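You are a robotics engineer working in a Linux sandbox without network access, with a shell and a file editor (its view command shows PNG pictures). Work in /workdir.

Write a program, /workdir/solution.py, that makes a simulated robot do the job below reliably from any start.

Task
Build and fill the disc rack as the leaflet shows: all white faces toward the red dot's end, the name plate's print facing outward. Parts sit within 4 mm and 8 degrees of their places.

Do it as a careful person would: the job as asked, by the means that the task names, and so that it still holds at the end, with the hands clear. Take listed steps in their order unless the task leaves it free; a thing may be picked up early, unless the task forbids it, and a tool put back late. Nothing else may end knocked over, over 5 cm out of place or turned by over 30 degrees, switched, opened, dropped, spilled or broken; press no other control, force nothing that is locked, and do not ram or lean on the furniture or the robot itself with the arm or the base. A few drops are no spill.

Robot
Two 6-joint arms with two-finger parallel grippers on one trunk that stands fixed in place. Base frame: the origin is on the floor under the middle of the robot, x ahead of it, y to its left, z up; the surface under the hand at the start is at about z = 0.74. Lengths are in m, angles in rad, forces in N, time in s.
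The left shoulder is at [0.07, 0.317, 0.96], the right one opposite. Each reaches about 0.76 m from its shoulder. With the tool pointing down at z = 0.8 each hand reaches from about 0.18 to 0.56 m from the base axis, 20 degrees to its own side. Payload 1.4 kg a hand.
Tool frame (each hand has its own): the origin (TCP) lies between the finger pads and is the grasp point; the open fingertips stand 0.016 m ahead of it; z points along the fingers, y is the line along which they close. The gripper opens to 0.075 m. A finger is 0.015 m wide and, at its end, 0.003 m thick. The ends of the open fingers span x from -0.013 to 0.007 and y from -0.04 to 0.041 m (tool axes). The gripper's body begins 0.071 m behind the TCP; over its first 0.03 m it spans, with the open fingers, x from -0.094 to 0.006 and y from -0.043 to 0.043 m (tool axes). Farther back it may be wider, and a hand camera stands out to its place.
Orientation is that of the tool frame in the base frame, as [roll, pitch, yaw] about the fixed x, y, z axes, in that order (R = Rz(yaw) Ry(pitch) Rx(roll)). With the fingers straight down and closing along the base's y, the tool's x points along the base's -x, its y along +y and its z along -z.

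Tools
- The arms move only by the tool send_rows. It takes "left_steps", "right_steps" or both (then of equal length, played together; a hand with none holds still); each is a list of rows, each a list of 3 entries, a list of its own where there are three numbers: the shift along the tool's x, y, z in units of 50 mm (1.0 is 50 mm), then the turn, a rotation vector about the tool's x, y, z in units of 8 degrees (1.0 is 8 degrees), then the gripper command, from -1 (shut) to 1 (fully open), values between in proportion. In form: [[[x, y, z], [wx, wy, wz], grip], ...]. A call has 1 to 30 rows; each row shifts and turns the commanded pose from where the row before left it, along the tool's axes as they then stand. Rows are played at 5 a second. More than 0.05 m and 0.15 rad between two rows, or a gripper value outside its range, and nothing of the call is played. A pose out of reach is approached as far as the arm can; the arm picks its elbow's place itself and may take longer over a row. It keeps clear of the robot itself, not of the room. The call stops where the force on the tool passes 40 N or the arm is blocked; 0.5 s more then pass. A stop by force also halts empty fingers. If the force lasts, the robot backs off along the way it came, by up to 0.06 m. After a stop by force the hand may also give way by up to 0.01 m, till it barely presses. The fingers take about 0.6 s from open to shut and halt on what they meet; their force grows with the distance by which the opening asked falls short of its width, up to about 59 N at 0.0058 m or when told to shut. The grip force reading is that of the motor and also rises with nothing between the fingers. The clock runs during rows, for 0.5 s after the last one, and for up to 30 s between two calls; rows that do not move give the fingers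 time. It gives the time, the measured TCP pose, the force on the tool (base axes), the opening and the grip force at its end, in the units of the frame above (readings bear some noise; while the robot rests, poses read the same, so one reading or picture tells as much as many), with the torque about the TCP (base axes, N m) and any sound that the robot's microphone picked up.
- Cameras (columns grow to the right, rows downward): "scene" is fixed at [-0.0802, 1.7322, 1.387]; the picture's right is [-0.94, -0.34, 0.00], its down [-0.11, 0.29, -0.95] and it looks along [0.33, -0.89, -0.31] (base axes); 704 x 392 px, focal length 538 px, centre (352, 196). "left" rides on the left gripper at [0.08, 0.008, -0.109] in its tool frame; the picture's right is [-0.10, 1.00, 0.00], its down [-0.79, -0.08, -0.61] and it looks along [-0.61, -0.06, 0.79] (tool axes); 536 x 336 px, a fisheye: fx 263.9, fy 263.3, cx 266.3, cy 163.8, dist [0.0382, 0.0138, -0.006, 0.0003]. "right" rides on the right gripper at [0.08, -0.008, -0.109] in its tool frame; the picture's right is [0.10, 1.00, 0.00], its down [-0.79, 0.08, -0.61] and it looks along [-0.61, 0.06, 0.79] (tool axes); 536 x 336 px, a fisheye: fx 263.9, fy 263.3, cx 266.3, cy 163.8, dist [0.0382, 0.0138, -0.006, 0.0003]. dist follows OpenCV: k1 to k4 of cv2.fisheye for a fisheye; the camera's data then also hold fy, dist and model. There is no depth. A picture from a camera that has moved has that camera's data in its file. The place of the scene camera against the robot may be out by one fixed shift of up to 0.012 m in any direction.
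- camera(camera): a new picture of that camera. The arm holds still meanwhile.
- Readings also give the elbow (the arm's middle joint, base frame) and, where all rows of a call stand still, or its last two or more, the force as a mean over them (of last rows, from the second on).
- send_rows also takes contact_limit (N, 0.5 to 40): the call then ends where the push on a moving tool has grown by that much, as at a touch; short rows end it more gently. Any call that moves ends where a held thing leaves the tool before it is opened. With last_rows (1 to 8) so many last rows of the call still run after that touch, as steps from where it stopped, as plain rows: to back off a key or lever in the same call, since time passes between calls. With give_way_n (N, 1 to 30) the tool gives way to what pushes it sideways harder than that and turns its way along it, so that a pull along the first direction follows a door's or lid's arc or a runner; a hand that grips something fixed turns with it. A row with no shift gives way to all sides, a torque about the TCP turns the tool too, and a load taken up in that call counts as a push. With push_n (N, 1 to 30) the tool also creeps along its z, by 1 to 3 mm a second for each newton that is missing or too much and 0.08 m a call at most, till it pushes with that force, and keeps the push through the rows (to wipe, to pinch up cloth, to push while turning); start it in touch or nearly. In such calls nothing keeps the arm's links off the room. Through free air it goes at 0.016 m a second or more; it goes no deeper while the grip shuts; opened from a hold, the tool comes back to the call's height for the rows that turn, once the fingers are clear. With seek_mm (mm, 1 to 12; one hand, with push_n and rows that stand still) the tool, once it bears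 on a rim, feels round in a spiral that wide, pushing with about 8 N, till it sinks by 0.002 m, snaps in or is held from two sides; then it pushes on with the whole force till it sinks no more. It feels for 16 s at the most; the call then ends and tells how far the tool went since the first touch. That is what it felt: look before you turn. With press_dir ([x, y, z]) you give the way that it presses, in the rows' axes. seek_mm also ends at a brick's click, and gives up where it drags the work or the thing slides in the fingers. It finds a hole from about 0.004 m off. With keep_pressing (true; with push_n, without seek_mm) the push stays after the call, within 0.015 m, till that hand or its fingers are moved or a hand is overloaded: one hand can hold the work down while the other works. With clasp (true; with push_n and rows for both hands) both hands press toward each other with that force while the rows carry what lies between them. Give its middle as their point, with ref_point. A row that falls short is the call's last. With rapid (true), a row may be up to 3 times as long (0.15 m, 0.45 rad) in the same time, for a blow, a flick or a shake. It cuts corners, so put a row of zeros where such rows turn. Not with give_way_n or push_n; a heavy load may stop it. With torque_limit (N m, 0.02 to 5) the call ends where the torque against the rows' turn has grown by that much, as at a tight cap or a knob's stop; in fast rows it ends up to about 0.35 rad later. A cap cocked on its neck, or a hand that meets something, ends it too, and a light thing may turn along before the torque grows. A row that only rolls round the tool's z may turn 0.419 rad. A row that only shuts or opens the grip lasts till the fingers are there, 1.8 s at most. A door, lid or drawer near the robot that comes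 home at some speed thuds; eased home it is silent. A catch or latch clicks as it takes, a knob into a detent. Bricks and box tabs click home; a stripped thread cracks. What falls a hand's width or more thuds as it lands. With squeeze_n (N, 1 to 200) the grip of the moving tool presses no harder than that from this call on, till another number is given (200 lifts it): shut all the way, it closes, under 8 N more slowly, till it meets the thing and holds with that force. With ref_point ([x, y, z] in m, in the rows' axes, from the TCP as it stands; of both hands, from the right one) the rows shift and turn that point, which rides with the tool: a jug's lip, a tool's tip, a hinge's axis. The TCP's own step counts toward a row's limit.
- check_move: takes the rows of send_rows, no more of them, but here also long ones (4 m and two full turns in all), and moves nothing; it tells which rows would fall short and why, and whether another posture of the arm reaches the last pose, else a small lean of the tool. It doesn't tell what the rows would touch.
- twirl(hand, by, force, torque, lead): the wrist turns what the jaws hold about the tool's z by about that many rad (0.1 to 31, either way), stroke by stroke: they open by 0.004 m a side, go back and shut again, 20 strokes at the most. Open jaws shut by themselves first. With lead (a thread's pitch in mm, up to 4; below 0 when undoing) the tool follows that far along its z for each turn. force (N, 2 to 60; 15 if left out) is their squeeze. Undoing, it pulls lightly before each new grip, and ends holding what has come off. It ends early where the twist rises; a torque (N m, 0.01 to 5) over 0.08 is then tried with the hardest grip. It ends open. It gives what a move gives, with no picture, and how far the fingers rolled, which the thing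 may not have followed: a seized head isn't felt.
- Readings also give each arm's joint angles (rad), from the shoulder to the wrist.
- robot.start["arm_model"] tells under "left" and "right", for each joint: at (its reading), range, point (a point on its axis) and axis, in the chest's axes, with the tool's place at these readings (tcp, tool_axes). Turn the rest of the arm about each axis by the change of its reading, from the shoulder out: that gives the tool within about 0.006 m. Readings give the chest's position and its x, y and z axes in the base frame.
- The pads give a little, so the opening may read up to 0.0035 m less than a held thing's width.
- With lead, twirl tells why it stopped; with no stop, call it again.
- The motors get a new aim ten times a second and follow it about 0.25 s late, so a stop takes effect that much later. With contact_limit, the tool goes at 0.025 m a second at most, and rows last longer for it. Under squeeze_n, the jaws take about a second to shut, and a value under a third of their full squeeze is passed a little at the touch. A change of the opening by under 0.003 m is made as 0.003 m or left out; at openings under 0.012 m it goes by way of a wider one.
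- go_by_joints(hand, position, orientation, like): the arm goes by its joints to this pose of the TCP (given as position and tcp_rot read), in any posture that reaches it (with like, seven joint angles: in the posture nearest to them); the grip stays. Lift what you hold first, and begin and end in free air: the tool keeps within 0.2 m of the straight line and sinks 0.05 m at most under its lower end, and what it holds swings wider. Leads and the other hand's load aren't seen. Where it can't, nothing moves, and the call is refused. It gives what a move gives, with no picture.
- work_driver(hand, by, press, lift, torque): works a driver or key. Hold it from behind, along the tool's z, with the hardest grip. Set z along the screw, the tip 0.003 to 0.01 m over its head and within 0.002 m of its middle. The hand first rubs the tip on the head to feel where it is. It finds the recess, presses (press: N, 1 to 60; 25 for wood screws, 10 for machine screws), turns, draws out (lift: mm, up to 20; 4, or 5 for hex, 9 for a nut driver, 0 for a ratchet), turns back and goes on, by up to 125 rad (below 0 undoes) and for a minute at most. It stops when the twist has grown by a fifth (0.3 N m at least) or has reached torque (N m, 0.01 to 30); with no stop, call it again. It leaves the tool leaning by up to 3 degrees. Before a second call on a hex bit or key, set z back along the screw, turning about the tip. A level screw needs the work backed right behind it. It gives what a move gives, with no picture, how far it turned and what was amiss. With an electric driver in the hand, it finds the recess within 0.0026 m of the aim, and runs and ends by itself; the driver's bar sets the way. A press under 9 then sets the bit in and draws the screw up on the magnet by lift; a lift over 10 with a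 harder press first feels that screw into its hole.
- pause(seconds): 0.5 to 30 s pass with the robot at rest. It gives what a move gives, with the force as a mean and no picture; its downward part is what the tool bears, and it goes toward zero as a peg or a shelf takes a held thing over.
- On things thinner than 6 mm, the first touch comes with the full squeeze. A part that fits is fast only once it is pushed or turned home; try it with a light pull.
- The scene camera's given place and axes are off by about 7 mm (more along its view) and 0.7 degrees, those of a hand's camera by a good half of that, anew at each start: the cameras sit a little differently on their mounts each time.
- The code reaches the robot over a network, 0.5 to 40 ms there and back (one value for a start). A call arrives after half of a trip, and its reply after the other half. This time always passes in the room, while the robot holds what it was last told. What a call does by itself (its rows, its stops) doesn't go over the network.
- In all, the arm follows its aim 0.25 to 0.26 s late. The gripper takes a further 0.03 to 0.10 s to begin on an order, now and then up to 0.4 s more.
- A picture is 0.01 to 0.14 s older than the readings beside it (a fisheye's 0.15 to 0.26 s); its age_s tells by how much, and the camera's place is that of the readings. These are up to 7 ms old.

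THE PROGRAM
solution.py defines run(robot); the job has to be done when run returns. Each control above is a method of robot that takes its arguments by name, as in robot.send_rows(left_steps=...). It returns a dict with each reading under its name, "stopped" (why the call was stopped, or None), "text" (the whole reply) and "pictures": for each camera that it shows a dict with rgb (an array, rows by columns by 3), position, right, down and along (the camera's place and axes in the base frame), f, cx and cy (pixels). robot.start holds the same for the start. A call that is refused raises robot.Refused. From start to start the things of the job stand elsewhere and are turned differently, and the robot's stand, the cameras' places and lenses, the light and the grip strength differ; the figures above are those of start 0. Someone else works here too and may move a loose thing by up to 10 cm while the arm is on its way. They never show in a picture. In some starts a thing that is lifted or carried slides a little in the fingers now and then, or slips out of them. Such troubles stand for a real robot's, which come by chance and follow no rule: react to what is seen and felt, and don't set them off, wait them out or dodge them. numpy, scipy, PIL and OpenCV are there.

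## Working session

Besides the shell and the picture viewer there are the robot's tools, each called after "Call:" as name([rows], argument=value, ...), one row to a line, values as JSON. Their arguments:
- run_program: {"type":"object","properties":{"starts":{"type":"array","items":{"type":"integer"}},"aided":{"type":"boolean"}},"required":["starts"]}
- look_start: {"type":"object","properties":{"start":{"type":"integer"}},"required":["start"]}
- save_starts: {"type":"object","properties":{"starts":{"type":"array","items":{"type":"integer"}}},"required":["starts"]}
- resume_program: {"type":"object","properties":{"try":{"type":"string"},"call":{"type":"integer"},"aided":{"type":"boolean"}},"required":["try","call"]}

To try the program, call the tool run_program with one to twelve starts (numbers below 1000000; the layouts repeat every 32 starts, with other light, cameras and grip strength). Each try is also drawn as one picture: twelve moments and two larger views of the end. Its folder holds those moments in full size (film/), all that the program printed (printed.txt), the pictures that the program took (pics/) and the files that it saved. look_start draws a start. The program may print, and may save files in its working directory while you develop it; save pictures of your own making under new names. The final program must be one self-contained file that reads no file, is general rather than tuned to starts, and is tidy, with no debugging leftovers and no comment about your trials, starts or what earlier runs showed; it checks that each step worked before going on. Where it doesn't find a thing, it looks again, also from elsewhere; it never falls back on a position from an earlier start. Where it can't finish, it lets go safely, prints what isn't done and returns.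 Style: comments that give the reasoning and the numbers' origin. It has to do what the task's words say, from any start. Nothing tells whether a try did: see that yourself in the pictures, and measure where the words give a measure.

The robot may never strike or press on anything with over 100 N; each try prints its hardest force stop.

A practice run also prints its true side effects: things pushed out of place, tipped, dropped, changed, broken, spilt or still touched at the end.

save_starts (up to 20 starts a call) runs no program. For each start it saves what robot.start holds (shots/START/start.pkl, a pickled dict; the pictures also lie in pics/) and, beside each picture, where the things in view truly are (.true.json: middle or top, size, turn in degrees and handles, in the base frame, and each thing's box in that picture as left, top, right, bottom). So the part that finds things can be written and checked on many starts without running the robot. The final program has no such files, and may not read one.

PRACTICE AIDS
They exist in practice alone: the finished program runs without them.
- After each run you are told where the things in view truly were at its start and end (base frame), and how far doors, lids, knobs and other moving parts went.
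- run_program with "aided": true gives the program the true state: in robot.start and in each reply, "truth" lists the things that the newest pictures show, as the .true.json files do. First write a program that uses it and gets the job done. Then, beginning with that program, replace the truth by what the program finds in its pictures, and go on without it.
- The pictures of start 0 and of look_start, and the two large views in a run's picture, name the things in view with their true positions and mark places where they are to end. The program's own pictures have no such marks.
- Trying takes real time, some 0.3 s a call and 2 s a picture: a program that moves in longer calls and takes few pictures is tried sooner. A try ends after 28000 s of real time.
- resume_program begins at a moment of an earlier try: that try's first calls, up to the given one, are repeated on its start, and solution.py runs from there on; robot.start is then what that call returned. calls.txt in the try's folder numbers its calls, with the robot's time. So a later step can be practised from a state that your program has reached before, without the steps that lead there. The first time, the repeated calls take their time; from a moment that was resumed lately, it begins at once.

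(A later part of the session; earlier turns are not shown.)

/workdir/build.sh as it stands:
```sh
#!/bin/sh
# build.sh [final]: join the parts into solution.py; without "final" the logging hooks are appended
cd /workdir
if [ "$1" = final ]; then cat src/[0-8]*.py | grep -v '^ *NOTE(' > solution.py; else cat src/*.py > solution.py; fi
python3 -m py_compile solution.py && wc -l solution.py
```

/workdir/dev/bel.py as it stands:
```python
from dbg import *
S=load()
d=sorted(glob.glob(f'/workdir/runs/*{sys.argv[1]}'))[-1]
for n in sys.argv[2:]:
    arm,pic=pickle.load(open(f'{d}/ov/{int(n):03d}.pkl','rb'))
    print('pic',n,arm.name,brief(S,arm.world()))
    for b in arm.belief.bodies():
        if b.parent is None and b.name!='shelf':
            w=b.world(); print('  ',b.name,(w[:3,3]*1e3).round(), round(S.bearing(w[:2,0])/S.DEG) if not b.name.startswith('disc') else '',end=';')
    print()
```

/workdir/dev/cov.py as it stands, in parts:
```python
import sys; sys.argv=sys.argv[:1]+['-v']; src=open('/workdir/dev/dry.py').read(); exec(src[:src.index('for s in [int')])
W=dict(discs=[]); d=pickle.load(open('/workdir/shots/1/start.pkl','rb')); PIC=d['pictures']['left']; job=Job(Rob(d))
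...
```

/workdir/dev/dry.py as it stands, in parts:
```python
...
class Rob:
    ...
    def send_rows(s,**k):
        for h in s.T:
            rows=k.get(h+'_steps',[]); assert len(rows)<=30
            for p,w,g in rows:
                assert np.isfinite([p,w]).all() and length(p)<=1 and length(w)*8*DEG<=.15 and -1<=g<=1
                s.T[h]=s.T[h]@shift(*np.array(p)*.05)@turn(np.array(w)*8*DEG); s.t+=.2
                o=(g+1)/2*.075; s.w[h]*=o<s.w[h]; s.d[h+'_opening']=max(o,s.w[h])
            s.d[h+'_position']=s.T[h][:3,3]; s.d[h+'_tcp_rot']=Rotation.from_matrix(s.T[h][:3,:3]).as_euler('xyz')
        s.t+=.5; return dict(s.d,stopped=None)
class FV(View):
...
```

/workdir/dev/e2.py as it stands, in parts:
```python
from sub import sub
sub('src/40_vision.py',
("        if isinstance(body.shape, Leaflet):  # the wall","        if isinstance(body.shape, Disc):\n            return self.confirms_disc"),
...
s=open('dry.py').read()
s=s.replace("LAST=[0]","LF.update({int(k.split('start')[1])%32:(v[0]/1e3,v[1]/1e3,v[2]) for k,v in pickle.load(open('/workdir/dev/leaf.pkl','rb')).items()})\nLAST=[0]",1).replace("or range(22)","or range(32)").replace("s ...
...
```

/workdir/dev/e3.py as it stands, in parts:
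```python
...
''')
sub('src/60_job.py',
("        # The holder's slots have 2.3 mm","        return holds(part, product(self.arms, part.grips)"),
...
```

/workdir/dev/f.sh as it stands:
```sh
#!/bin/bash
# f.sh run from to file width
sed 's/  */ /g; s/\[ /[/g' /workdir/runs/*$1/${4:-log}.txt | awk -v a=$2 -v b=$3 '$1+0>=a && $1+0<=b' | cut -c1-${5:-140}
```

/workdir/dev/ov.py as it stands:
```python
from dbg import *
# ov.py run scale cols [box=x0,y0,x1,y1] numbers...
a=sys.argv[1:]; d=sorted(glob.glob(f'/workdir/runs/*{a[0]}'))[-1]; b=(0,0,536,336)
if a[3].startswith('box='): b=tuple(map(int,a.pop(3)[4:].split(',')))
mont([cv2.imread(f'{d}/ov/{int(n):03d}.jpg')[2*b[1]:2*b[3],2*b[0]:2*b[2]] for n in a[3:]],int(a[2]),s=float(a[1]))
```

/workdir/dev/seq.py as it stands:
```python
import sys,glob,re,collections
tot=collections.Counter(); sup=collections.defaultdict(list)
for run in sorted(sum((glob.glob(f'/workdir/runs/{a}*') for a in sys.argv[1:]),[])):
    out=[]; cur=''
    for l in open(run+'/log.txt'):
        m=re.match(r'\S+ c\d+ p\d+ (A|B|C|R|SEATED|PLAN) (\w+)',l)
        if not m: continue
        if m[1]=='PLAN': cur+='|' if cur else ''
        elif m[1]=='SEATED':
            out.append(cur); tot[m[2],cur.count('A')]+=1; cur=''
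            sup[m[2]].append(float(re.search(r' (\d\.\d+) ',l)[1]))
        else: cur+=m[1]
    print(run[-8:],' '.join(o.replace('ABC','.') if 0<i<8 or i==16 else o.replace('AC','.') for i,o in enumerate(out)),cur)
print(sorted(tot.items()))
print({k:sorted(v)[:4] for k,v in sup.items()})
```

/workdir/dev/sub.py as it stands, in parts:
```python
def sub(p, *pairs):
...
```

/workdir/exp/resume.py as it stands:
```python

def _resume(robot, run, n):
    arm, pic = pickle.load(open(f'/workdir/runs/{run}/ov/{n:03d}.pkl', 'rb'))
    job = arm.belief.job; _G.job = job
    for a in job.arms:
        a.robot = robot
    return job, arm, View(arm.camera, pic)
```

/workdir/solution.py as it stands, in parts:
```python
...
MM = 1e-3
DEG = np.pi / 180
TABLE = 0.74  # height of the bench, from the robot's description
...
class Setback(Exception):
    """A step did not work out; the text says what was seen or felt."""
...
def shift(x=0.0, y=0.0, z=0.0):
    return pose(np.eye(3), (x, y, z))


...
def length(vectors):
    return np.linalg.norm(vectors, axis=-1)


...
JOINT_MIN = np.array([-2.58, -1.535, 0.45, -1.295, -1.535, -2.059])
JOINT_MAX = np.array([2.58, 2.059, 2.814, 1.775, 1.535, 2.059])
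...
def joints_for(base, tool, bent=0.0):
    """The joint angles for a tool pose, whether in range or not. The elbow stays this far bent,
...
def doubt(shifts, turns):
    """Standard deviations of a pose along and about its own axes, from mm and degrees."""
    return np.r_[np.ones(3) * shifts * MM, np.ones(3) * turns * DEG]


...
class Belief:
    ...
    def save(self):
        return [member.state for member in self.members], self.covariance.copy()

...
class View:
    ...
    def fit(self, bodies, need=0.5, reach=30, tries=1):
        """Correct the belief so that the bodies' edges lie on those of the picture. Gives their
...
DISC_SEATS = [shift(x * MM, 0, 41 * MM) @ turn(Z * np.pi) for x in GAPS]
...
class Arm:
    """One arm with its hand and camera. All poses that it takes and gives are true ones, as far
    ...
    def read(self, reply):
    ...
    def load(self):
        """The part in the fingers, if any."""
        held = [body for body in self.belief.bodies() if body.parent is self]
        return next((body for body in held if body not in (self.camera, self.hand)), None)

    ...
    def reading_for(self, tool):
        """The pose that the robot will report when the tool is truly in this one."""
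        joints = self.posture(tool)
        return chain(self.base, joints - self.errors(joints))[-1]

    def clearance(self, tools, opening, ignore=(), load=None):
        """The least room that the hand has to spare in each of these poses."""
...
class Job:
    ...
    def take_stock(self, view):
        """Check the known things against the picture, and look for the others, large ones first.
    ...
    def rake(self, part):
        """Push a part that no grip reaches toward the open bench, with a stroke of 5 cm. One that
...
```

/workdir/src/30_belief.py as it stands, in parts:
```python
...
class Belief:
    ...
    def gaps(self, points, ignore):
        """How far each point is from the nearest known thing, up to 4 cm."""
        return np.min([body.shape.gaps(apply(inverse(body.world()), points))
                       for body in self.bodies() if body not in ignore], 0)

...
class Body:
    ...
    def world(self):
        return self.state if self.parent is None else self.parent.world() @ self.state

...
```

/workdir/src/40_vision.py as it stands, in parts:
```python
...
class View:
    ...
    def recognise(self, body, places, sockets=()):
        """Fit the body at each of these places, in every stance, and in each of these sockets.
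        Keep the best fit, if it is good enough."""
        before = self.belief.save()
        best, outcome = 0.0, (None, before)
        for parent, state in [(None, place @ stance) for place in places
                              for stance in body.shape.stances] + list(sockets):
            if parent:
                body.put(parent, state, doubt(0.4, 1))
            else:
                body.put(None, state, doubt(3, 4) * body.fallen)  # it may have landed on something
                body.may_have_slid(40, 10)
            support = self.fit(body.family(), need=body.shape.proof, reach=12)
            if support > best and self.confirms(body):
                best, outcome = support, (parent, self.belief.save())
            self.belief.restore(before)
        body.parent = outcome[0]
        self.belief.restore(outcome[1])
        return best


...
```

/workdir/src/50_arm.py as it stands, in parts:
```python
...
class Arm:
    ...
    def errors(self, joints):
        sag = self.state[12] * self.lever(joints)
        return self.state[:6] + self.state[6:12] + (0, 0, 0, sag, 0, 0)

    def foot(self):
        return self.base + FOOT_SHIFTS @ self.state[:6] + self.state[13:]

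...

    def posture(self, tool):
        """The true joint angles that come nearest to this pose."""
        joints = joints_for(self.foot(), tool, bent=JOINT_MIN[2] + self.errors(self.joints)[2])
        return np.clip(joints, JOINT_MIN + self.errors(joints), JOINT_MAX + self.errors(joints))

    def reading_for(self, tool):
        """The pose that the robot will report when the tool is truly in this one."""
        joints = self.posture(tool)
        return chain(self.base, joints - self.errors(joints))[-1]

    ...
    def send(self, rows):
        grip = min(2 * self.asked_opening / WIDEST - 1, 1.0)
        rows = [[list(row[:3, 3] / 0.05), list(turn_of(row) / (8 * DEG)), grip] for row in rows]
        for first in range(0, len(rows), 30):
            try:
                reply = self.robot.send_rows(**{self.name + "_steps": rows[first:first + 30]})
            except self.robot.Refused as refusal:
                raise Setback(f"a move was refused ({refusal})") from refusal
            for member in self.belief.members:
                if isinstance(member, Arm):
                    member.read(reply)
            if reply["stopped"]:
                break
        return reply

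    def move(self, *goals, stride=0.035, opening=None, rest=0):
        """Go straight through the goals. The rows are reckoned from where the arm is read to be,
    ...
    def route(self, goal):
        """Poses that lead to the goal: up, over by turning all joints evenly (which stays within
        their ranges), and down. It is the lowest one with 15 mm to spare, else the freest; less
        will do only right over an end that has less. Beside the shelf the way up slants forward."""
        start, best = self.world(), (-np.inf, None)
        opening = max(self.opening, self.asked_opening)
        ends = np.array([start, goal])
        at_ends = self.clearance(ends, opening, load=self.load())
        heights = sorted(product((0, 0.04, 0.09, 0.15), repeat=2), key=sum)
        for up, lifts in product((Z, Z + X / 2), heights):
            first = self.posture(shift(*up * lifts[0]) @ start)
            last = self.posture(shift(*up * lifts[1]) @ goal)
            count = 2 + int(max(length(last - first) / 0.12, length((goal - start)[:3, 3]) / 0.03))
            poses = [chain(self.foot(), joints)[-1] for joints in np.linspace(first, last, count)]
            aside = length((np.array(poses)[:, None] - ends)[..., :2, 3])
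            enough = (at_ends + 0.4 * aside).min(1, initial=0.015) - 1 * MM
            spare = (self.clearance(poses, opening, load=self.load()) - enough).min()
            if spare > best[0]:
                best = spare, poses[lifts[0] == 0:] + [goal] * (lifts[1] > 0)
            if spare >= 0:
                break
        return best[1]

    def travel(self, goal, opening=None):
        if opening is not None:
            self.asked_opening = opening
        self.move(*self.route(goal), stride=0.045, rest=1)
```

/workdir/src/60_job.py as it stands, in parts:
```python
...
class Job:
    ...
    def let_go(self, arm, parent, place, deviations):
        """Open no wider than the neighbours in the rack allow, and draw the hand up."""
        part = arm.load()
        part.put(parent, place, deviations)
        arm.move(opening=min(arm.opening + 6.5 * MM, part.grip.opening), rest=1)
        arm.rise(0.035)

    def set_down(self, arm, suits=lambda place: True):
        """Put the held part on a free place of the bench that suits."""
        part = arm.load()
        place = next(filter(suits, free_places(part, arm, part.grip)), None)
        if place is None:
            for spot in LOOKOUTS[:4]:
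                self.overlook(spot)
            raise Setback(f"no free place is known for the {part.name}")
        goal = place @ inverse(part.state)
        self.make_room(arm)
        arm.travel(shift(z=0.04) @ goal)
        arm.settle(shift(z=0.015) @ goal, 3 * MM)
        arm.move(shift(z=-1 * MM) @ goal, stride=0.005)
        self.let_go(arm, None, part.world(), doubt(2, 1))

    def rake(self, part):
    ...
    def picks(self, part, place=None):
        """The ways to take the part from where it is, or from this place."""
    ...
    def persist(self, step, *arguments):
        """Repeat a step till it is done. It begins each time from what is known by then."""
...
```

```bash
cd /workdir/dev; grep -nE "PLAN (rail|disc)|SETBACK|PULL|TOWED|RELAY|DRAG|GONE|SHIFTED|STOPPED|SLID" ../runs/038_start370/log.txt | cut -c1-130 | head -60; python3 seq.py 038
```

```text
11:79s c38 p12 RELAY disc no. 1 right 0.11 
16:112s c55 p16 RELAY disc no. 3 right 0.12 
21:136s c73 p20 RELAY rail left 0.26 
25:155s c85 p23 STOPPED stopped in row 4 (left hand): the held thing left the tool; the commanded pose is now the measured one 
26:155s c85 p23 SETBACK the rail has slipped out of the fingers 
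28:163s c89 p24 RELAY rail right 0.37 
35:198s c115 p30 PLAN rail left 0.93 left 1.62 13 13 
45:236s c144 p39 PULL [-0.12  0.2 ] 
46:250s c149 p40 TOWED [-1.8  1.5 -1.9 -0.6 -0.2  0.4] [ 5.8 -3.2 -2.3] pli:0.88
146:536s c408 p132 PLAN disc no. 2 right 0.27 left 0.17 12 1 
161:600s c453 p146 DRAG disc no. 1 [0.32 0.04] 
162:600s c453 p146 SETBACK the disc no. 1 is out of reach 
164:605s c456 p147 PLAN disc no. 1 left 0.12 right 0.36 5 1 
177:665s c497 p159 PLAN disc no. 7 right 0.49 left 0.15 5 1 
192:722s c542 p173 DRAG disc no. 6 [ 0.2  -0.36] 
197:745s c553 p176 DRAG disc no. 6 [ 0.2  -0.31] 
202:763s c570 p180 SETBACK the hand stays 85 mm off its aim at the disc no. 6 
203:763s c570 p180 DRAG disc no. 6 [ 0.2  -0.32] 
208:778s c587 p184 SETBACK the hand stays 83 mm off its aim at the disc no. 6 
209:778s c587 p184 DRAG disc no. 6 [ 0.2  -0.32] 
214:794s c604 p188 SETBACK the hand stays 81 mm off its aim at the disc no. 6 
215:794s c604 p188 DRAG disc no. 6 [ 0.2  -0.32] 
220:810s c621 p192 SETBACK the hand stays 79 mm off its aim at the disc no. 6 
221:810s c621 p192 DRAG disc no. 6 [ 0.2  -0.32] 
226:826s c638 p196 SETBACK the hand stays 77 mm off its aim at the disc no. 6 
252:998s c730 p221 DRAG disc no. 8 [ 0.2  -0.32] 
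257:1020s c740 p224 DRAG disc no. 8 [ 0.2  -0.28] 
262:1044s c750 p227 DRAG disc no. 8 [ 0.21 -0.23] 
267:1068s c760 p230 DRAG disc no. 8 [ 0.22 -0.19] 
272:1092s c770 p233 PLAN disc no. 8 right 0.3 left 0.15 12 1 
287:1152s c815 p247 PLAN disc no. 3 right 0.26 left 0.14 6 1 
304:1215s c864 p263 PLAN disc no. 6 right 0.28 left 0.15 12 1 
319:1278s c907 p277 PLAN disc no. 5 right 0.17 left 0.16 4 1 
333:1334s c949 p290 PLAN disc no. 4 right 0.12 left 0.17 12 1 
350:1399s c998 p305 RELAY name plate right 1.93 
start370 . . . . AAAB. . . A. . . . . . . . . A. 
start380 . . . . . . AAARBARBC AABARBC . . A. . . . . .C A. 
start402 AR. AARBC . AABA. ABARBC A. . AB. . . . . . . A. . . 
start412 . . . . AARBA.CCAABARBC . ARBC ABARBC . . A. . . . . . AR. 
start434 AR. . . . . AARBC . . . . . . . . . . . 
start444 . . . . . AABARBC ABAAABARBC A. . . . . . . . . . 
[(('disc', 1), 45), (('disc', 2), 3), (('divider', 1), 27), (('divider', 2), 8), (('divider', 3), 2), (('divider', 4), 3), (('divider', 5), 1), (('divider', 7), 1), (('name', 1), 3), (('name', 2), 3), (('rail', 1), 4), (('rail', 2), 2)]
{'rail': [0.69, 0.7, 0.76, 0.84], 'divider': [0.46, 0.51, 0.52, 0.54], 'disc': [0.63, 0.71, 0.73, 0.73], 'name': [0.76, 0.82, 0.85, 0.85]}
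```

```bash
cd /workdir/dev; bash f.sh 038_start370 720 780 log 190; bash f.sh 038_start370 720 770 moves 200; python3 ov.py 038_start370 0.4 3 174 175 176 177 178 180
```

```text
722s c542 p173 SEATED disc no. 7 0.82 True pli:0.83
722s c542 p173 DRAG disc no. 6 [0.2 -0.36] 
735s c546 p174 aim disc no. 6 [-1.4 -1.8 0. 0.1 -0.2 -0.1] dis:0.96
736s c548 p175 aim disc no. 6 [0.9 -0.2 1.1 0.2 -0.1 -0.6] dis:0.94
740s c549 p175 dragged [0.26 0.97 0. ] [-0.57 0. -0.82] [-18.54 38.06 111.47 66.57 12.09 75.93] 0.48 [1.6 -0.6 -1.9] 
745s c553 p176 stock 0 discs lost rig:0.89 pli:0.83 pli:0.83 hol:0.73 dis:0.00 dis:1.00 dis:0.00 dis:1.00 dis:0.91 dis:0.82 dis:0.69 dis:0.00 dis:0.00 dis:0.00 dis:0.00 dis:0.00 dis:0.95 dis
745s c553 p176 DRAG disc no. 6 [0.2 -0.31] 
756s c558 p177 aim disc no. 6 [36.6 14.9 169.5 27. 4. 49.6] dis:0.99
758s c562 p178 aim disc no. 6 [38.8 19.9 165.1 23.9 4.1 43.4] dis:0.82
761s c566 p179 aim disc no. 6 [40.5 23.8 161.1 21.9 4.1 39.3] dis:0.88
763s c570 p180 aim disc no. 6 [41.3 25.1 157.6 20.5 3.8 35.8] dis:0.92
763s c570 p180 SETBACK the hand stays 85 mm off its aim at the disc no. 6 
763s c570 p180 DRAG disc no. 6 [0.2 -0.32] 
771s c575 p181 aim disc no. 6 [44.8 26.4 153.9 19. 3.9 32. ] dis:0.81
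774s c579 p182 aim disc no. 6 [45.4 28.3 151. 17.9 3.9 29.8] dis:0.91
776s c583 p183 aim disc no. 6 [47.9 28.6 148.2 17. 4. 27.4] dis:0.98
778s c587 p184 aim disc no. 6 [48.5 28.7 145.9 16.2 3.8 25.5] dis:0.96
778s c587 p184 SETBACK the hand stays 83 mm off its aim at the disc no. 6 
778s c587 p184 DRAG disc no. 6 [0.2 -0.32] 
720.6 c539 left 2 {} [367.7 -36.5 836.2] [-47.5 46.6 57.3 65.9 -0.6 -3.1] [0.9 -0.6 1.6] 15.0
721.8 c540 left 3 {} [367.3 -35.4 869.5] [-47.4 44.7 53. 72.1 -0.6 -3. ] [1.6 -0.6 -2.4] 15.0
722.5 c541 left 1 {} [367.5 -35.8 869.8] [-47.5 44.8 52.8 72.2 -0.6 -3. ] [-0.7 0.3 -2.1] 15.0
730.6 c543 left 17 {} [303.3 397.6 977.1] [21.4 7.4 83.6 89. -0.3 1.9] [4.1 1.9 1.3] 15.0
733.7 c544 right 13 {} [201.7 -386.9 803.3] [-28.8 30.2 109.1 74.6 16.4 66.8] [0. 0.4 2.6] 0.0
734.7 c545 right 2 {} [201.7 -388. 799.9] [-28.9 30.9 109.1 74.1 16.6 67.4] [-2.5 1.4 0.9] 0.0
736.1 c547 right 3 {} [200.5 -390.3 776.2] [-29.4 35. 109.7 69.1 17. 67.4] [-0.7 -0.2 0.9] 0.0
739.6 c549 right 14 {} [211.4 -343.5 758.3] [-18.5 38.1 111.5 66.6 12.1 75.9] [1.6 -0.6 -1.9] 0.0
741.0 c550 right 4 {} [210.9 -342. 797.8] [-18.2 30.5 111.2 74.6 12. 76.2] [-0.2 -1.2 -2.8] 0.0
744.1 c551 right 13 {} [262.6 -378.3 929.1] [-21.8 23.6 84.5 98.9 0.1 3.6] [4.4 -1.8 -0.8] 15.0
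745.1 c552 right 2 {} [262.8 -377.8 929.1] [-21.7 23.6 84.5 98.9 -0. 3.6] [2. -1.3 -0.6] 15.0
753.2 c554 right 15 {} [278.4 -384.6 951.3] [-21.9 22. 79. 101.4 -0.1 3.5] [-1.1 0.8 -1.6] 0.0
754.0 c555 right 15 {} [278.5 -384.7 952.5] [-21.8 21.6 79. 101.4 0.1 3.6] [1.6 -0.1 -0.7] 0.0
755.0 c556 right 10 {} [277.5 -383.4 951.2] [-21.1 21.7 79.4 101.4 2.6 10.4] [1.8 -0.5 1.1] 0.0
755.7 c557 right 9 {} [276.8 -383.1 949.3] [-20.7 22. 79.7 101.5 4. 14. ] [0. -0.5 1.8] 0.0
756.7 c559 right 15 {} [276.8 -383.2 949.3] [-20.7 22. 79.7 101.5 4.1 14. ] [-2.8 -0.1 0.6] 0.0
757.4 c560 right 8 {} [276.1 -383. 948.5] [-20.2 21.9 80. 101.5 5.5 17.2] [1. -1. 1.6] 0.0
758.1 c561 right 8 {} [276. -383.1 946.1] [-19.8 22.4 80.1 101.5 7.1 20.8] [-0.8 -0.9 1.6] 0.0
759.2 c563 right 14 {} [276. -383.5 946. ] [-20. 22.4 80.1 101.5 7.1 21.1] [-1.4 0.3 -0.5] 0.0
759.9 c564 right 7 {} [274.8 -382.6 944.6] [-19.7 22.4 80.6 101.4 7.9 23.6] [-1.6 -0.1 0.8] 0.0
760.6 c565 right 7 {} [274.7 -383.3 943.3] [-19.4 22.7 80.6 101.5 8.9 25.4] [-2.9 1.8 0.8] 0.0
761.6 c567 right 13 {} [274.9 -383. 943.3] [-19.3 22.7 80.6 101.5 8.9 25.4] [-2.9 0.3 -0.3] 0.0
762.4 c568 right 7 {} [274.7 -383.2 942.6] [-19.3 22.7 80.8 101.5 9.4 27.2] [1.7 -1. 0.2] 0.0
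763.1 c569 right 7 {} [273.8 -383.1 940.7] [-19.2 23. 81. 101.5 10.1 29.1] [-3.3 0.3 -1. ] 0.0
768.9 c571 right 13 {} [273.9 -383.1 940.7] [-19.2 23. 81. 101.5 10.1 29.1] [-2.7 0.6 1.1] 0.0
769.7 c572 right 13 {} [274.8 -384.4 941.2] [-19.3 23.1 80.6 101.6 10.2 29.1] [-4.4 1.4 -0.6] 0.0
```

View /workdir/v/m.png

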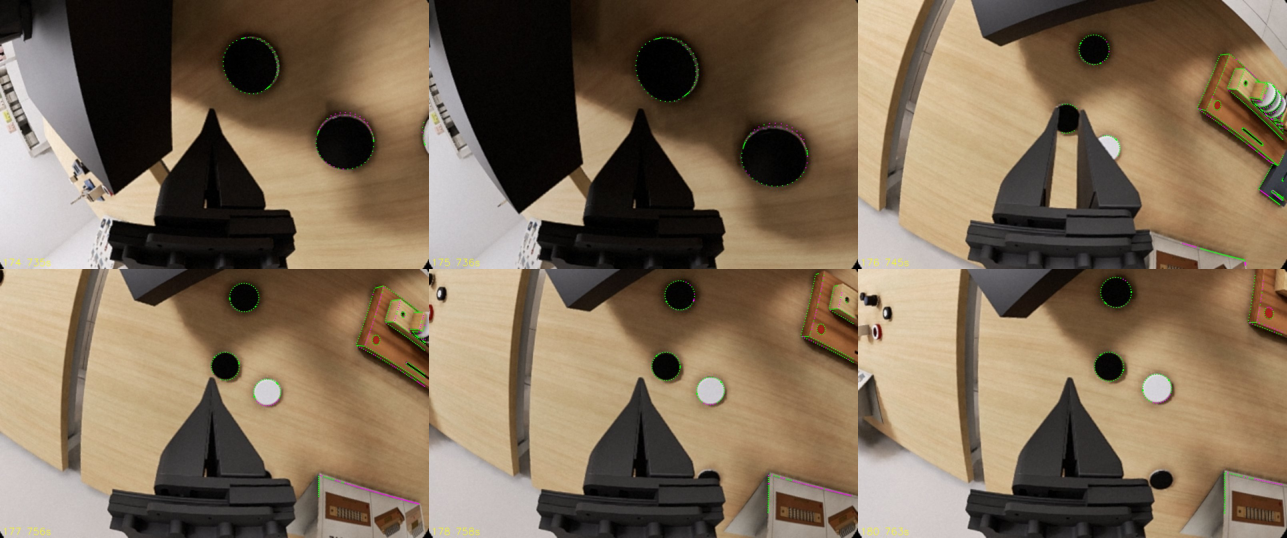

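```bash
cd /workdir; ./build.sh; cat exp/resume.py >> solution.py; cat >> solution.py <<'E'

def _run(robot):
    job, arm, view = _resume(robot, '038_start370', 176)
    for a in job.arms: a.read(robot.start)
    view.fit([arm.hand]); job.take_stock(view)
    print([np.round(j['range'], 3).tolist() for j in robot.start['arm_model']['right']['joints']] if 'arm_model' in robot.start else '')
    snd, ro = Arm.send, Arm.route
    n = [0]
    def send(self, rows):
        r = snd(self, rows); n[0] += 1
        print(len(rows), r['text'][:260].replace('\n', ' | '), np.round(np.array(r['right_joint angles']) / DEG, 1))
        if n[0] > 2: raise Setback('enough')
        return r
    def route(self, goal):
        P = ro(self, goal)
        if n[0] == 0:
            for q, c in zip(P, self.clearance(P, .015)): print((joints_for(self.base, self.reading_for(q)) / DEG).round(), round(c * 1e3))
        return P
    Arm.send, Arm.route = send, route
    try: job.rake(job.discs[5])
    except Setback as e: print(e)
E
python3 - <<'E'
import pickle
d=pickle.load(open('/workdir/shots/18/start.pkl','rb')); m=d['arm_model']['right']
print([j['range'] for j in (m['joints'] if 'joints' in m else m)])
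E
```

```text
2058 solution.pyTraceback (most recent call last):
  File "<stdin>", line 3, in <module>
TypeError: string indices must be integers, not 'str'
```

Call:
resume_program(try="038_start370", call=553)

```text
start 370: the program ran to its end; ended at 745 s after 0 calls; force stops 0; side effects: none; picture: runs/039_start370/film.png
truly, at the start (base frame, m): rack plinth middle [0.625, -0.082, 0.761], turned 46.0 degrees; rack rail middle [0.445, -0.042, 0.764], turned -136.0 degrees; divider middle [0.6, 0.188, 0.767], turned -136.0 degrees; divider middle [0.574, 0.163, 0.767], turned -136.0 degrees; divider middle [0.548, 0.138, 0.767], turned -136.0 degrees; divider middle [0.522, 0.113, 0.767], turned -136.0 degrees; divider middle [0.646, 0.14, 0.767], turned -136.0 degrees; divider middle [0.62, 0.115, 0.767], turned -136.0 degrees; divider middle [0.594, 0.09, 0.767], turned -136.0 degrees; name plate middle [0.644, 0.064, 0.761], turned -136.0 degrees; show disc middle [0.286, -0.388, 0.745], turned -125.0 degrees; show disc middle [0.247, -0.232, 0.745], turned -151.0 degrees; show disc middle [0.261, -0.029, 0.745], turned 28.0 degrees; show disc middle [0.436, -0.153, 0.745], turned -134.0 degrees; show disc middle [0.354, -0.343, 0.745], turned -159.0 degrees; show disc middle [0.514, -0.416, 0.745], turned -131.0 degrees
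truly, at the end (base frame, m): rack plinth middle [0.4, -0.028, 0.761], turned 46.0 degrees; rack rail middle [0.386, -0.016, 0.792], turned 46.0 degrees; divider middle [0.373, -0.03, 0.795], turned -134.0 degrees; divider middle [0.386, -0.016, 0.795], turned -135.0 degrees; divider middle [0.4, -0.002, 0.795], turned -134.0 degrees; divider middle [0.413, 0.012, 0.795], turned -134.0 degrees; divider middle [0.427, 0.026, 0.795], turned -135.0 degrees; name plate middle [0.644, 0.064, 0.761], turned -136.0 degrees; show disc middle [0.286, -0.388, 0.745], turned -125.0 degrees; show disc middle [0.367, -0.037, 0.809], turned 137.0 degrees; show disc middle [0.34, -0.065, 0.809], turned 136.0 degrees; show disc middle [0.353, -0.05, 0.809], turned -44.0 degrees; show disc middle [0.354, -0.343, 0.745], turned -159.0 degrees; show disc middle [0.514, -0.416, 0.745], turned -131.0 degrees; show disc middle [0.405, 0.115, 0.745], turned -107.0 degrees; show disc middle [0.202, -0.315, 0.745], turned 74.0 degrees
KeyError: 'joints'
robot 0s, real 2s, cpu 3s, 0 pictures
```

```bash
cd /workdir; sed -i "/robot.start\['arm_model'\]/d" solution.py; python3 - <<'E'
import pickle
d=pickle.load(open('/workdir/shots/18/start.pkl','rb')); m=d['arm_model']['right']
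print(m['range'])
E
```

```text
[[-2.58309, 3.01942], [-1.53589, 2.05949], [0.0, 0.0], [0.03491, 3.05433], [-1.53589, 1.53589], [0.03491, 3.10669], [-2.05949, 2.05949]]
```

Call:
resume_program(try="038_start370", call=553)

```text
start 370: the program ran to its end; ended at 754 s after 3 calls; force stops 0; side effects: none; picture: runs/040_start370/film.png
truly, at the start (base frame, m): rack plinth middle [0.625, -0.082, 0.761], turned 46.0 degrees; rack rail middle [0.445, -0.042, 0.764], turned -136.0 degrees; divider middle [0.6, 0.188, 0.767], turned -136.0 degrees; divider middle [0.574, 0.163, 0.767], turned -136.0 degrees; divider middle [0.548, 0.138, 0.767], turned -136.0 degrees; divider middle [0.522, 0.113, 0.767], turned -136.0 degrees; divider middle [0.646, 0.14, 0.767], turned -136.0 degrees; divider middle [0.62, 0.115, 0.767], turned -136.0 degrees; divider middle [0.594, 0.09, 0.767], turned -136.0 degrees; name plate middle [0.644, 0.064, 0.761], turned -136.0 degrees; show disc middle [0.286, -0.388, 0.745], turned -125.0 degrees; show disc middle [0.247, -0.232, 0.745], turned -151.0 degrees; show disc middle [0.261, -0.029, 0.745], turned 28.0 degrees; show disc middle [0.436, -0.153, 0.745], turned -134.0 degrees; show disc middle [0.354, -0.343, 0.745], turned -159.0 degrees; show disc middle [0.514, -0.416, 0.745], turned -131.0 degrees
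truly, at the end (base frame, m): rack plinth middle [0.4, -0.028, 0.761], turned 46.0 degrees; rack rail middle [0.386, -0.016, 0.792], turned 46.0 degrees; divider middle [0.346, -0.058, 0.795], turned -134.0 degrees; divider middle [0.359, -0.044, 0.795], turned -134.0 degrees; divider middle [0.373, -0.03, 0.795], turned -134.0 degrees; divider middle [0.386, -0.016, 0.795], turned -135.0 degrees; divider middle [0.4, -0.002, 0.795], turned -134.0 degrees; divider middle [0.413, 0.012, 0.795], turned -134.0 degrees; divider middle [0.427, 0.026, 0.795], turned -135.0 degrees; name plate middle [0.644, 0.064, 0.761], turned -136.0 degrees; show disc middle [0.286, -0.388, 0.745], turned -125.0 degrees; show disc middle [0.367, -0.037, 0.809], turned 137.0 degrees; show disc middle [0.34, -0.065, 0.809], turned 136.0 degrees; show disc middle [0.353, -0.05, 0.809], turned -44.0 degrees; show disc middle [0.354, -0.343, 0.745], turned -159.0 degrees; show disc middle [0.514, -0.416, 0.745], turned -131.0 degrees
[-22.  21.  78. 102.  -0.   4.] 30
[-21.  23.  81. 100.   1.   9.] 30
[-20.  24.  83.  99.   3.  15.] 30
[-20.  25.  85.  97.   4.  20.] 30
[-19.  26.  87.  95.   5.  25.] 30
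[-19.  28.  89.  94.   7.  31.] 30
[-18.  29.  91.  92.   8.  36.] 30
[-17.  30.  93.  91.   9.  42.] 30
[-17.  31.  96.  89.  10.  47.] 30
[-16.  33.  98.  88.  12.  53.] 30
[-15.  34. 100.  86.  13.  58.] 30
[-15.  35. 102.  84.  14.  64.] 21
[-14.  36. 104.  83.  16.  69.] 12
[-14.  38. 106.  81.  17.  75.] 9
15 time_s: 752.2 | left_position: [0.3029, 0.3974, 0.977] | left_tcp_rot: [3.137, -0.002, -2.801] | left_force: [1.2, 0.4, -0.1] | left_ft_torque: [0.04, -0.06, 0.0] | left_opening: 0.015 | left_grip_force: 0.0 | left_joint angles: [-0.372, 0.129, 0.0, 1.7, 1.314, 1.576, -0.03 [-21.9  22.    0.   93.1  87.6  89.9   3.5]
15 time_s: 753.0 | left_position: [0.3029, 0.3974, 0.977] | left_tcp_rot: [3.137, -0.002, -2.801] | left_force: [1.4, 0.8, 0.5] | left_ft_torque: [0.01, -0.02, 0.03] | left_opening: 0.015 | left_grip_force: 0.1 | left_joint angles: [-0.372, 0.129, 0.0, 1.7, 1.314, 1.576, -0.03 [-21.9  22.    0.   93.1  87.6  89.9   3.5]
10 time_s: 753.9 | left_position: [0.3029, 0.3974, 0.977] | left_tcp_rot: [3.137, -0.002, -2.801] | left_force: [1.4, -0.2, 0.7] | left_ft_torque: [0.0, -0.02, 0.02] | left_opening: 0.015 | left_grip_force: 0.0 | left_joint angles: [-0.372, 0.129, 0.0, 1.7, 1.314, 1.576, -0.03 [-21.2  21.9   0.   93.3  87.6  92.5  10.3]
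enough
robot 754s, real 12s, cpu 7s, 0 pictures
```

```bash
cd /workdir; sed -i "s/r\['text'\]\[:260\]/r['text'][-420:]/" solution.py
```

```text
(no output)
```

Call:
resume_program(try="038_start370", call=553)

```text
start 370: the program ran to its end; ended at 754 s after 3 calls; force stops 0; side effects: none; picture: runs/041_start370/film.png
truly, at the start (base frame, m): rack plinth middle [0.625, -0.082, 0.761], turned 46.0 degrees; rack rail middle [0.445, -0.042, 0.764], turned -136.0 degrees; divider middle [0.6, 0.188, 0.767], turned -136.0 degrees; divider middle [0.574, 0.163, 0.767], turned -136.0 degrees; divider middle [0.548, 0.138, 0.767], turned -136.0 degrees; divider middle [0.522, 0.113, 0.767], turned -136.0 degrees; divider middle [0.646, 0.14, 0.767], turned -136.0 degrees; divider middle [0.62, 0.115, 0.767], turned -136.0 degrees; divider middle [0.594, 0.09, 0.767], turned -136.0 degrees; name plate middle [0.644, 0.064, 0.761], turned -136.0 degrees; show disc middle [0.286, -0.388, 0.745], turned -125.0 degrees; show disc middle [0.247, -0.232, 0.745], turned -151.0 degrees; show disc middle [0.261, -0.029, 0.745], turned 28.0 degrees; show disc middle [0.436, -0.153, 0.745], turned -134.0 degrees; show disc middle [0.354, -0.343, 0.745], turned -159.0 degrees; show disc middle [0.514, -0.416, 0.745], turned -131.0 degrees
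truly, at the end (base frame, m): rack plinth middle [0.4, -0.028, 0.761], turned 46.0 degrees; rack rail middle [0.386, -0.016, 0.792], turned 46.0 degrees; divider middle [0.346, -0.058, 0.795], turned -134.0 degrees; divider middle [0.359, -0.044, 0.795], turned -134.0 degrees; divider middle [0.373, -0.03, 0.795], turned -134.0 degrees; divider middle [0.386, -0.016, 0.795], turned -135.0 degrees; divider middle [0.4, -0.002, 0.795], turned -134.0 degrees; divider middle [0.413, 0.012, 0.795], turned -134.0 degrees; divider middle [0.427, 0.026, 0.795], turned -135.0 degrees; name plate middle [0.644, 0.064, 0.761], turned -136.0 degrees; show disc middle [0.286, -0.388, 0.745], turned -125.0 degrees; show disc middle [0.367, -0.037, 0.809], turned 137.0 degrees; show disc middle [0.34, -0.065, 0.809], turned 136.0 degrees; show disc middle [0.353, -0.05, 0.809], turned -44.0 degrees; show disc middle [0.354, -0.343, 0.745], turned -159.0 degrees; show disc middle [0.514, -0.416, 0.745], turned -131.0 degrees
[-22.  21.  78. 102.  -0.   4.] 30
[-21.  23.  81. 100.   1.   9.] 30
[-20.  24.  83.  99.   3.  15.] 30
[-20.  25.  85.  97.   4.  20.] 30
[-19.  26.  87.  95.   5.  25.] 30
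[-19.  28.  89.  94.   7.  31.] 30
[-18.  29.  91.  92.   8.  36.] 30
[-17.  30.  93.  91.   9.  42.] 30
[-17.  31.  96.  89.  10.  47.] 30
[-16.  33.  98.  88.  12.  53.] 30
[-15.  34. 100.  86.  13.  58.] 30
[-15.  35. 102.  84.  14.  64.] 21
[-14.  36. 104.  83.  16.  69.] 12
[-14.  38. 106.  81.  17.  75.] 9
15 t_joint angles: [-0.382, 0.382, 0.0, 1.627, 1.527, 1.569, 0.061] | right_elbow: [0.1701, -0.3441, 1.2051] | right hand out of reach, approached as far as the arm can: row 1 (row 1: joint 4 at its end (1 is at the shoulder); short by 0.008 m and 0.017 rad) | right joints allow a turn about the tool's z of: [1.222, -1.222] | chest position: [0.0001, -0.0001, 0.96] | chest axes: [[1.0, 0.0, 0.0], [0.0, 1.0, 0.0], [0.0, 0.0, 1.0]] [-21.9  21.9   0.   93.2  87.5  89.9   3.5]
15 t_joint angles: [-0.384, 0.382, 0.0, 1.623, 1.527, 1.569, 0.061] | right_elbow: [0.1701, -0.3441, 1.2051] | right hand out of reach, approached as far as the arm can: row 1 (row 1: joint 4 at its end (1 is at the shoulder); short by 0.035 m and 0.035 rad) | right joints allow a turn about the tool's z of: [1.222, -1.222] | chest position: [0.0001, -0.0001, 0.96] | chest axes: [[1.0, 0.0, 0.0], [0.0, 1.0, 0.0], [0.0, 0.0, 1.0]] [-22.   21.9   0.   93.   87.5  89.9   3.5]
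10 right_joint angles: [-0.368, 0.382, 0.0, 1.632, 1.529, 1.618, 0.18] | right_elbow: [0.17, -0.343, 1.2051] | right hand out of reach, approached as far as the arm can: row 2 (row 2: joint 4 at its end (1 is at the shoulder); short by 0.001 m and 0.122 rad) | right joints allow a turn about the tool's z of: [0.873, -1.571] | chest position: [0.0001, -0.0001, 0.96] | chest axes: [[1.0, 0.0, 0.0], [0.0, 1.0, 0.0], [0.0, 0.0, 1.0]] [-21.1  21.9   0.   93.5  87.6  92.7  10.3]
enough
robot 754s, real 12s, cpu 7s, 0 pictures
```

```bash
cd /workdir/dev; cat > sh.py <<'E'
import glob,re,sys
for d in sorted(glob.glob('/workdir/runs/0*/moves.txt')):
    if not int(sys.argv[1])<=int(d[14:17])<=int(sys.argv[2]): continue
    t0=0; o=[]
    for l in open(d):
        w=l.split(); t=float(w[0]); n=min(int(w[3]),999)
        if t-t0<.2*n+.2:
            g=re.findall(r'\[([^\]]*)\]',l); o.append(f'{t:.0f}s {w[2][0]} {(t-t0-.5)/.2:.0f}/{n} q{[round(float(x)) for x in g[1].split()]}')
        t0=t
    if o: print(d[14:28],len(o),*o[:3],sep=' | ')
E
python3 sh.py 29 38
```

```text
029_start200/m | 1 | 78s l 14/16 q[-10, 31, 47, 94, -2, 0]
038_start370/m | 60 | 754s r 1/15 q[-22, 22, 79, 101, 0, 4] | 755s r 2/10 q[-21, 22, 79, 101, 3, 10] | 756s r 1/9 q[-21, 22, 80, 102, 4, 14]
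```

```bash
cd /workdir/dev; python3 - <<'E'
from dbg import *
S=load(); S.NOTE=lambda *a:None
for n in (146,148):
    arm,pic=pickle.load(open(f'/workdir/runs/038_start370/ov/{n}.pkl','rb'))
    job=arm.belief.job; d=job.discs[0]
    print(d.world().round(3), [(p.arm.name,round(p.cost,2)) for p in job.picks(d)], job.belief.gaps(d.world()[None,:3,3],[d]))
E
```

```text
[[ 0.001  0.796  0.605  0.322]
 [ 0.023 -0.605  0.796  0.04 ]
 [ 1.     0.013 -0.018  0.741]
 [ 0.     0.     0.     1.   ]] [] [0.04]
[[ 0.     0.    -1.     0.323]
 [ 0.     1.     0.     0.038]
 [ 1.     0.     0.     0.745]
 [ 0.     0.     0.     1.   ]] [('left', np.float64(0.12)), ('right', np.float64(0.14)), ('left', np.float64(0.18)), ('right', np.float64(0.19)), ('left', np.float64(0.24)), ('right', np.float64(0.26)), ('left', np.float64(0.38)), ('left', np.float64(0.5)), ('left', np.float64(0.61)), ('left', np.float64(0.72)), ('right', np.float64(1.48)), ('right', np.float64(1.9))] [0.04]
```

```bash
cd /workdir/dev; python3 - <<'E'
from sub import sub
sub('src/50_arm.py',
('''    def posture(self, tool):''','''    def reading_for('''),
'''    def posture(self, tool, spare=0.0):
        """The true joint angles that come nearest to this pose, this far inside their limits."""
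        low, high = JOINT_MIN + spare, JOINT_MAX - spare
        joints = joints_for(self.foot(), tool, bent=low[2] + self.errors(self.joints)[2])
        return np.clip(joints, low + self.errors(joints), high + self.errors(joints))

''',
'''            if reply["stopped"]:
                break
''','''            if reply["stopped"] or "out of reach" in reply["text"]:
                break
''',
'''        will do only right over an end that has less. Beside the shelf the way up slants forward."""
''','''        will do only right over an end that has less. Beside the shelf the way up slants forward.
        A row that takes a joint to its limit ends the call, and a sagging joint is told about a
        degree more than it reads; so the way keeps twice that inside the limits."""
''',
'''self.posture(shift(*up * lifts[0]) @ start)''','''self.posture(shift(*up * lifts[0]) @ start, spare=2 * DEG)''',
'''self.posture(shift(*up * lifts[1]) @ goal)''','''self.posture(shift(*up * lifts[1]) @ goal, spare=2 * DEG)''',
'''            if spare > best[0]:
                best = spare, poses[lifts[0] == 0:] + [goal] * (lifts[1] > 0)
            if spare >= 0:
''','''            if spare > min(best[0] + 1 * MM, 0):
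                best = spare, poses[lifts[0] == 0:count - (lifts[1] == 0)] + [goal]
            if spare > 0:
''',
'''        self.move(*self.route(goal), stride=0.045, rest=1)
''','''        self.move(*self.route(goal), stride=0.045, rest=1)
        if length((self.reading_for(goal) - self.reading)[:3, 3]) > 0.08:
            raise Setback(f"the {self.name} arm has stopped short on its way")
''')
sub('src/60_job.py',
'''        self.let_go(arm, None, part.world(), doubt(2, 1))
''','''        self.let_go(arm, None, shift(*(part.world() - place)[:2, 3]) @ place, doubt(2, 1))
''')
sub('dev/dry.py','return dict(s.d,stopped=None)','return dict(s.d,stopped=None,text="")')
E
cd ..; ./build.sh; awk 'length>100' src/[0-8]*.py | grep -v NOTE; cat exp/resume.py >> solution.py; cat >> solution.py <<'E'

def _run(robot):
    job, arm, view = _resume(robot, '038_start370', 176)
    for a in job.arms: a.read(robot.start)
    view.fit([arm.hand]); job.take_stock(view)
    job.persist(job.advance, [job.discs[5]], job.rail, DISC_SEATS[3], 29 * MM)
E
```

```text
2063 solution.py
```

Call:
resume_program(try="038_start370", call=553)

```text
start 370: the program ran to its end; ended at 877 s after 81 calls; force stops 0; side effects: none; picture: runs/042_start370/film.png
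truly, at the start (base frame, m): rack plinth middle [0.625, -0.082, 0.761], turned 46.0 degrees; rack rail middle [0.445, -0.042, 0.764], turned -136.0 degrees; divider middle [0.6, 0.188, 0.767], turned -136.0 degrees; divider middle [0.574, 0.163, 0.767], turned -136.0 degrees; divider middle [0.548, 0.138, 0.767], turned -136.0 degrees; divider middle [0.522, 0.113, 0.767], turned -136.0 degrees; divider middle [0.646, 0.14, 0.767], turned -136.0 degrees; divider middle [0.62, 0.115, 0.767], turned -136.0 degrees; divider middle [0.594, 0.09, 0.767], turned -136.0 degrees; name plate middle [0.644, 0.064, 0.761], turned -136.0 degrees; show disc middle [0.286, -0.388, 0.745], turned -125.0 degrees; show disc middle [0.247, -0.232, 0.745], turned -151.0 degrees; show disc middle [0.261, -0.029, 0.745], turned 28.0 degrees; show disc middle [0.436, -0.153, 0.745], turned -134.0 degrees; show disc middle [0.354, -0.343, 0.745], turned -159.0 degrees; show disc middle [0.514, -0.416, 0.745], turned -131.0 degrees
truly, at the end (base frame, m): rack plinth middle [0.4, -0.028, 0.761], turned 46.0 degrees; rack rail middle [0.386, -0.016, 0.792], turned 46.0 degrees; divider middle [0.346, -0.058, 0.795], turned -134.0 degrees; divider middle [0.359, -0.044, 0.795], turned -134.0 degrees; divider middle [0.373, -0.03, 0.795], turned -134.0 degrees; divider middle [0.386, -0.016, 0.795], turned -134.0 degrees; divider middle [0.4, -0.002, 0.795], turned -134.0 degrees; divider middle [0.413, 0.012, 0.795], turned -134.0 degrees; divider middle [0.427, 0.026, 0.795], turned -135.0 degrees; name plate middle [0.644, 0.064, 0.761], turned -136.0 degrees; show disc middle [0.286, -0.388, 0.745], turned -125.0 degrees; show disc middle [0.367, -0.037, 0.809], turned 137.0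 degrees; show disc middle [0.34, -0.065, 0.809], turned 136.0 degrees; show disc middle [0.353, -0.05, 0.809], turned -44.0 degrees; show disc middle [0.354, -0.343, 0.745], turned -159.0 degrees; show disc middle [0.38, -0.022, 0.809], turned 136.0 degrees
robot 877s, real 142s, cpu 33s, 25 pictures
```

```bash
cd /workdir; ./build.sh; cd dev; grep -n -B6 -A3 "SETBACK" ../runs/038_start402/log.txt | cut -c1-150; (timeout 570 python3 dry.py 11 12 13 14 15 16 17 19 20 21 > /tmp/d1.txt 2>&1 &  timeout 570 python3 dry.py 22 23 24 25 26 27 28 29 30 31 > /tmp/d2.txt 2>&1; wait); cat /tmp/d1.txt /tmp/d2.txt | grep -v "PLAN di" | cut -c1-130
```

```text
2063 solution.py
262-1054s c734 p237 aim rail [-0.5 -1.8 -0.5  0.1  0.   0.2] pli:0.78 pli:0.00 dis:0.85
263-1057s c736 p238 aim rail [ 0.3  0.5 -1.   0.1  0.  -0.1] pli:0.78 pli:0.00 dis:0.79
264-1060s c738 p239 A disc no. 5 [-1.21 -0.11 -7.42] [-0.02 -0.17 -0.4 ] [-1.  -0.2  1.4] pli:0.80 dis:0.80
265-1063s c740 p240 C disc no. 5 [ -1.18   1.08 -29.66] [-0.01 -0.47 -0.45] [ 1.2 -1.5  2.1] pli:0.79 dis:0.80
266-1067s c744 p241 SEATED disc no. 5 0.75 True pli:0.75 pli:0.00
267-1067s c744 p241 RELAY disc no. 6 left 0.86 
268:1072s c747 p242 SETBACK the disc no. 6 is not where it was dis:0.00 dis:0.00
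269-1076s c750 p243 stock 1 discs lost lef:0.94 pli:0.76 pli:0.81 hol:0.72 dis:0.00 dis:0.00 dis:0.00 dis:0.00 dis:0.67 dis:0.70 dis:0.79 dis:0.00 dis
270-1080s c753 p244 stock 1 discs lost lef:0.90 pli:0.82 pli:0.87 hol:0.75 dis:0.00 dis:0.95 dis:0.98 dis:0.96 dis:0.96 dis:1.00 dis:1.00 dis:0.00 dis
271-1085s c756 p245 stock 1 discs lost lef:0.96 pli:0.79 pli:0.86 hol:0.72 dis:0.00 dis:0.00 dis:0.00 dis:0.94 dis:0.75 dis:0.00 dis:0.93 dis:0.00 dis
    RELAY disc no. 8 left 3.24
    PULL [ 0.   -0.04]
    RELAY disc no. 7 left 1.14
11 651s 192 pictures, cpu 38 
12 623s 183 pictures, cpu 38 
    RELAY disc no. 2 left 0.11
    RELAY disc no. 8 right 0.81
    RELAY rail left 0.21
    PULL [ 0.06 -0.18]
13 686s 195 pictures, cpu 37 
    RELAY rail left 0.46
14 619s 184 pictures, cpu 43 
15 624s 186 pictures, cpu 35 
    RELAY rail left 0.47
16 625s 190 pictures, cpu 38 
    RELAY rail left 0.43
    DRAG disc no. 6 [ 0.21 -0.05]
    RELAY disc no. 8 left 1.2
17 690s 195 pictures, cpu 46 
    PULL [0.  0.1]
19 619s 186 pictures, cpu 33 
    PULL [ 0.  -0.1]
    DRAG disc no. 8 [ 0.73 -0.08]
    DRAG disc no. 8 [ 0.69 -0.06]
20 723s 205 pictures, cpu 35 
    PULL [0.   0.02]
21 627s 186 pictures, cpu 33 
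    RELAY rail left 2.28
    DRAG disc no. 5 [0.2  0.01]
    route left  clear -0.004 slack 0.47 [0.443 0.195 0.854] [0.177 0.006 0.796]
22 652s 192 pictures, cpu 44 
23 681s 193 pictures, cpu 37 
24 585s 180 pictures, cpu 34 
    RELAY rail left 2.5
Trying again, as no free place is known for the rail.
    RELAY rail left 0
    RELAY rail left 0.55
Trying again, as no free place is known for the rail.
    PULL [0.   0.06]
    RELAY disc no. 6 left 2.3
25 729s 202 pictures, cpu 50 
    RELAY rail left 2.31
26 659s 189 pictures, cpu 41 
    PULL [ 0.   -0.04]
27 646s 188 pictures, cpu 37 
    PLAN rail right 0.63 right 0.14 5 5
    RELAY disc no. 3 right 0.11
    RELAY disc no. 6 right 0.17
    RELAY disc no. 8 right 0.19
    RELAY disc no. 4 right 0.11
    RELAY disc no. 1 right 0.12
    RELAY disc no. 5 right 0.11
    RELAY disc no. 7 right 0.16
    PLAN name plate left 1.55 left 1.04 29 29
28 934s 232 pictures, cpu 67 
    RELAY disc no. 1 left 0.11
    PULL [ 0.02 -0.08]
29 650s 191 pictures, cpu 31 
    PULL [ 0.   -0.04]
30 615s 186 pictures, cpu 34 
    PULL [-0.   -0.06]
    PLAN name plate left 2.37 left 0.78 18 18
31 629s 186 pictures, cpu 34 
```

```bash
cd /workdir/dev; python3 bel.py 038_start402 30 242 247; python3 ov.py 038_start402 0.5 2 242 244
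```

```text
pic 30 left [609.7 -69.6 805.7  50.1 122.6 -23.3]
   plinth [624. -81. 740.] 46;   holder [597. 113. 740.] -136;   leaflet [ 713. -160.  740.] -137;   disc no. 1 [321.  40. 746.] ;   disc no. 2 [260. -27. 745.] ;   disc no. 3 [400. 119. 746.] ;   disc no. 4 [ 353. -343.  745.] ;   disc no. 5 [ 513. -416.  745.] ;   disc no. 6 [672. 115. 761.] ;   disc no. 7 [ 246. -232.  745.] ;   disc no. 8 [ 197. -358.  745.] ;
pic 242 left [662.5 120.3 823.6  35.  131.3 -14.8]
   plinth [399. -27. 740.] 46;   holder [595. 112. 740.] -136;   leaflet [ 712. -159.  740.] -137;   disc no. 6 [671. 116. 761.] ;
pic 247 left [517.2 224.6 969.7  11.7 165.2  -1.4]
   plinth [399. -28. 740.] 46;   holder [595. 114. 740.] -137;   leaflet [ 712. -159.  740.] -137;
```

View /workdir/v/m.png

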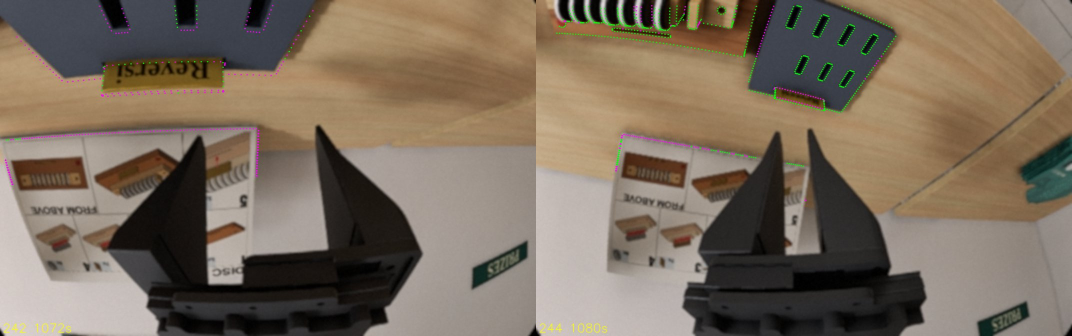

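```bash
cd /workdir/dev; python3 - <<'E'
from sub import sub
sub('src/40_vision.py',
'''        Keep the best fit, if it is good enough."""
        before = self.belief.save()
''','''        Keep the best fit, if it is good enough. At first nothing lies on top of another thing;
        there a corner of the dark holder could pass for a disc."""
        if body.last_seen is None:
            places = [place for place in places if place[2, 3] < TABLE + 1 * MM]
        before = self.belief.save()
''')
E
cd ..; ./build.sh final; awk 'length>100' solution.py; grep -c NOTE solution.py; python3 -m pyflakes solution.py 2>&1 | head; cp -r src src_043; cp solution.py solution_043.py
```

```text
2002 solution.py
0
python3.13: No module named pyflakes
```

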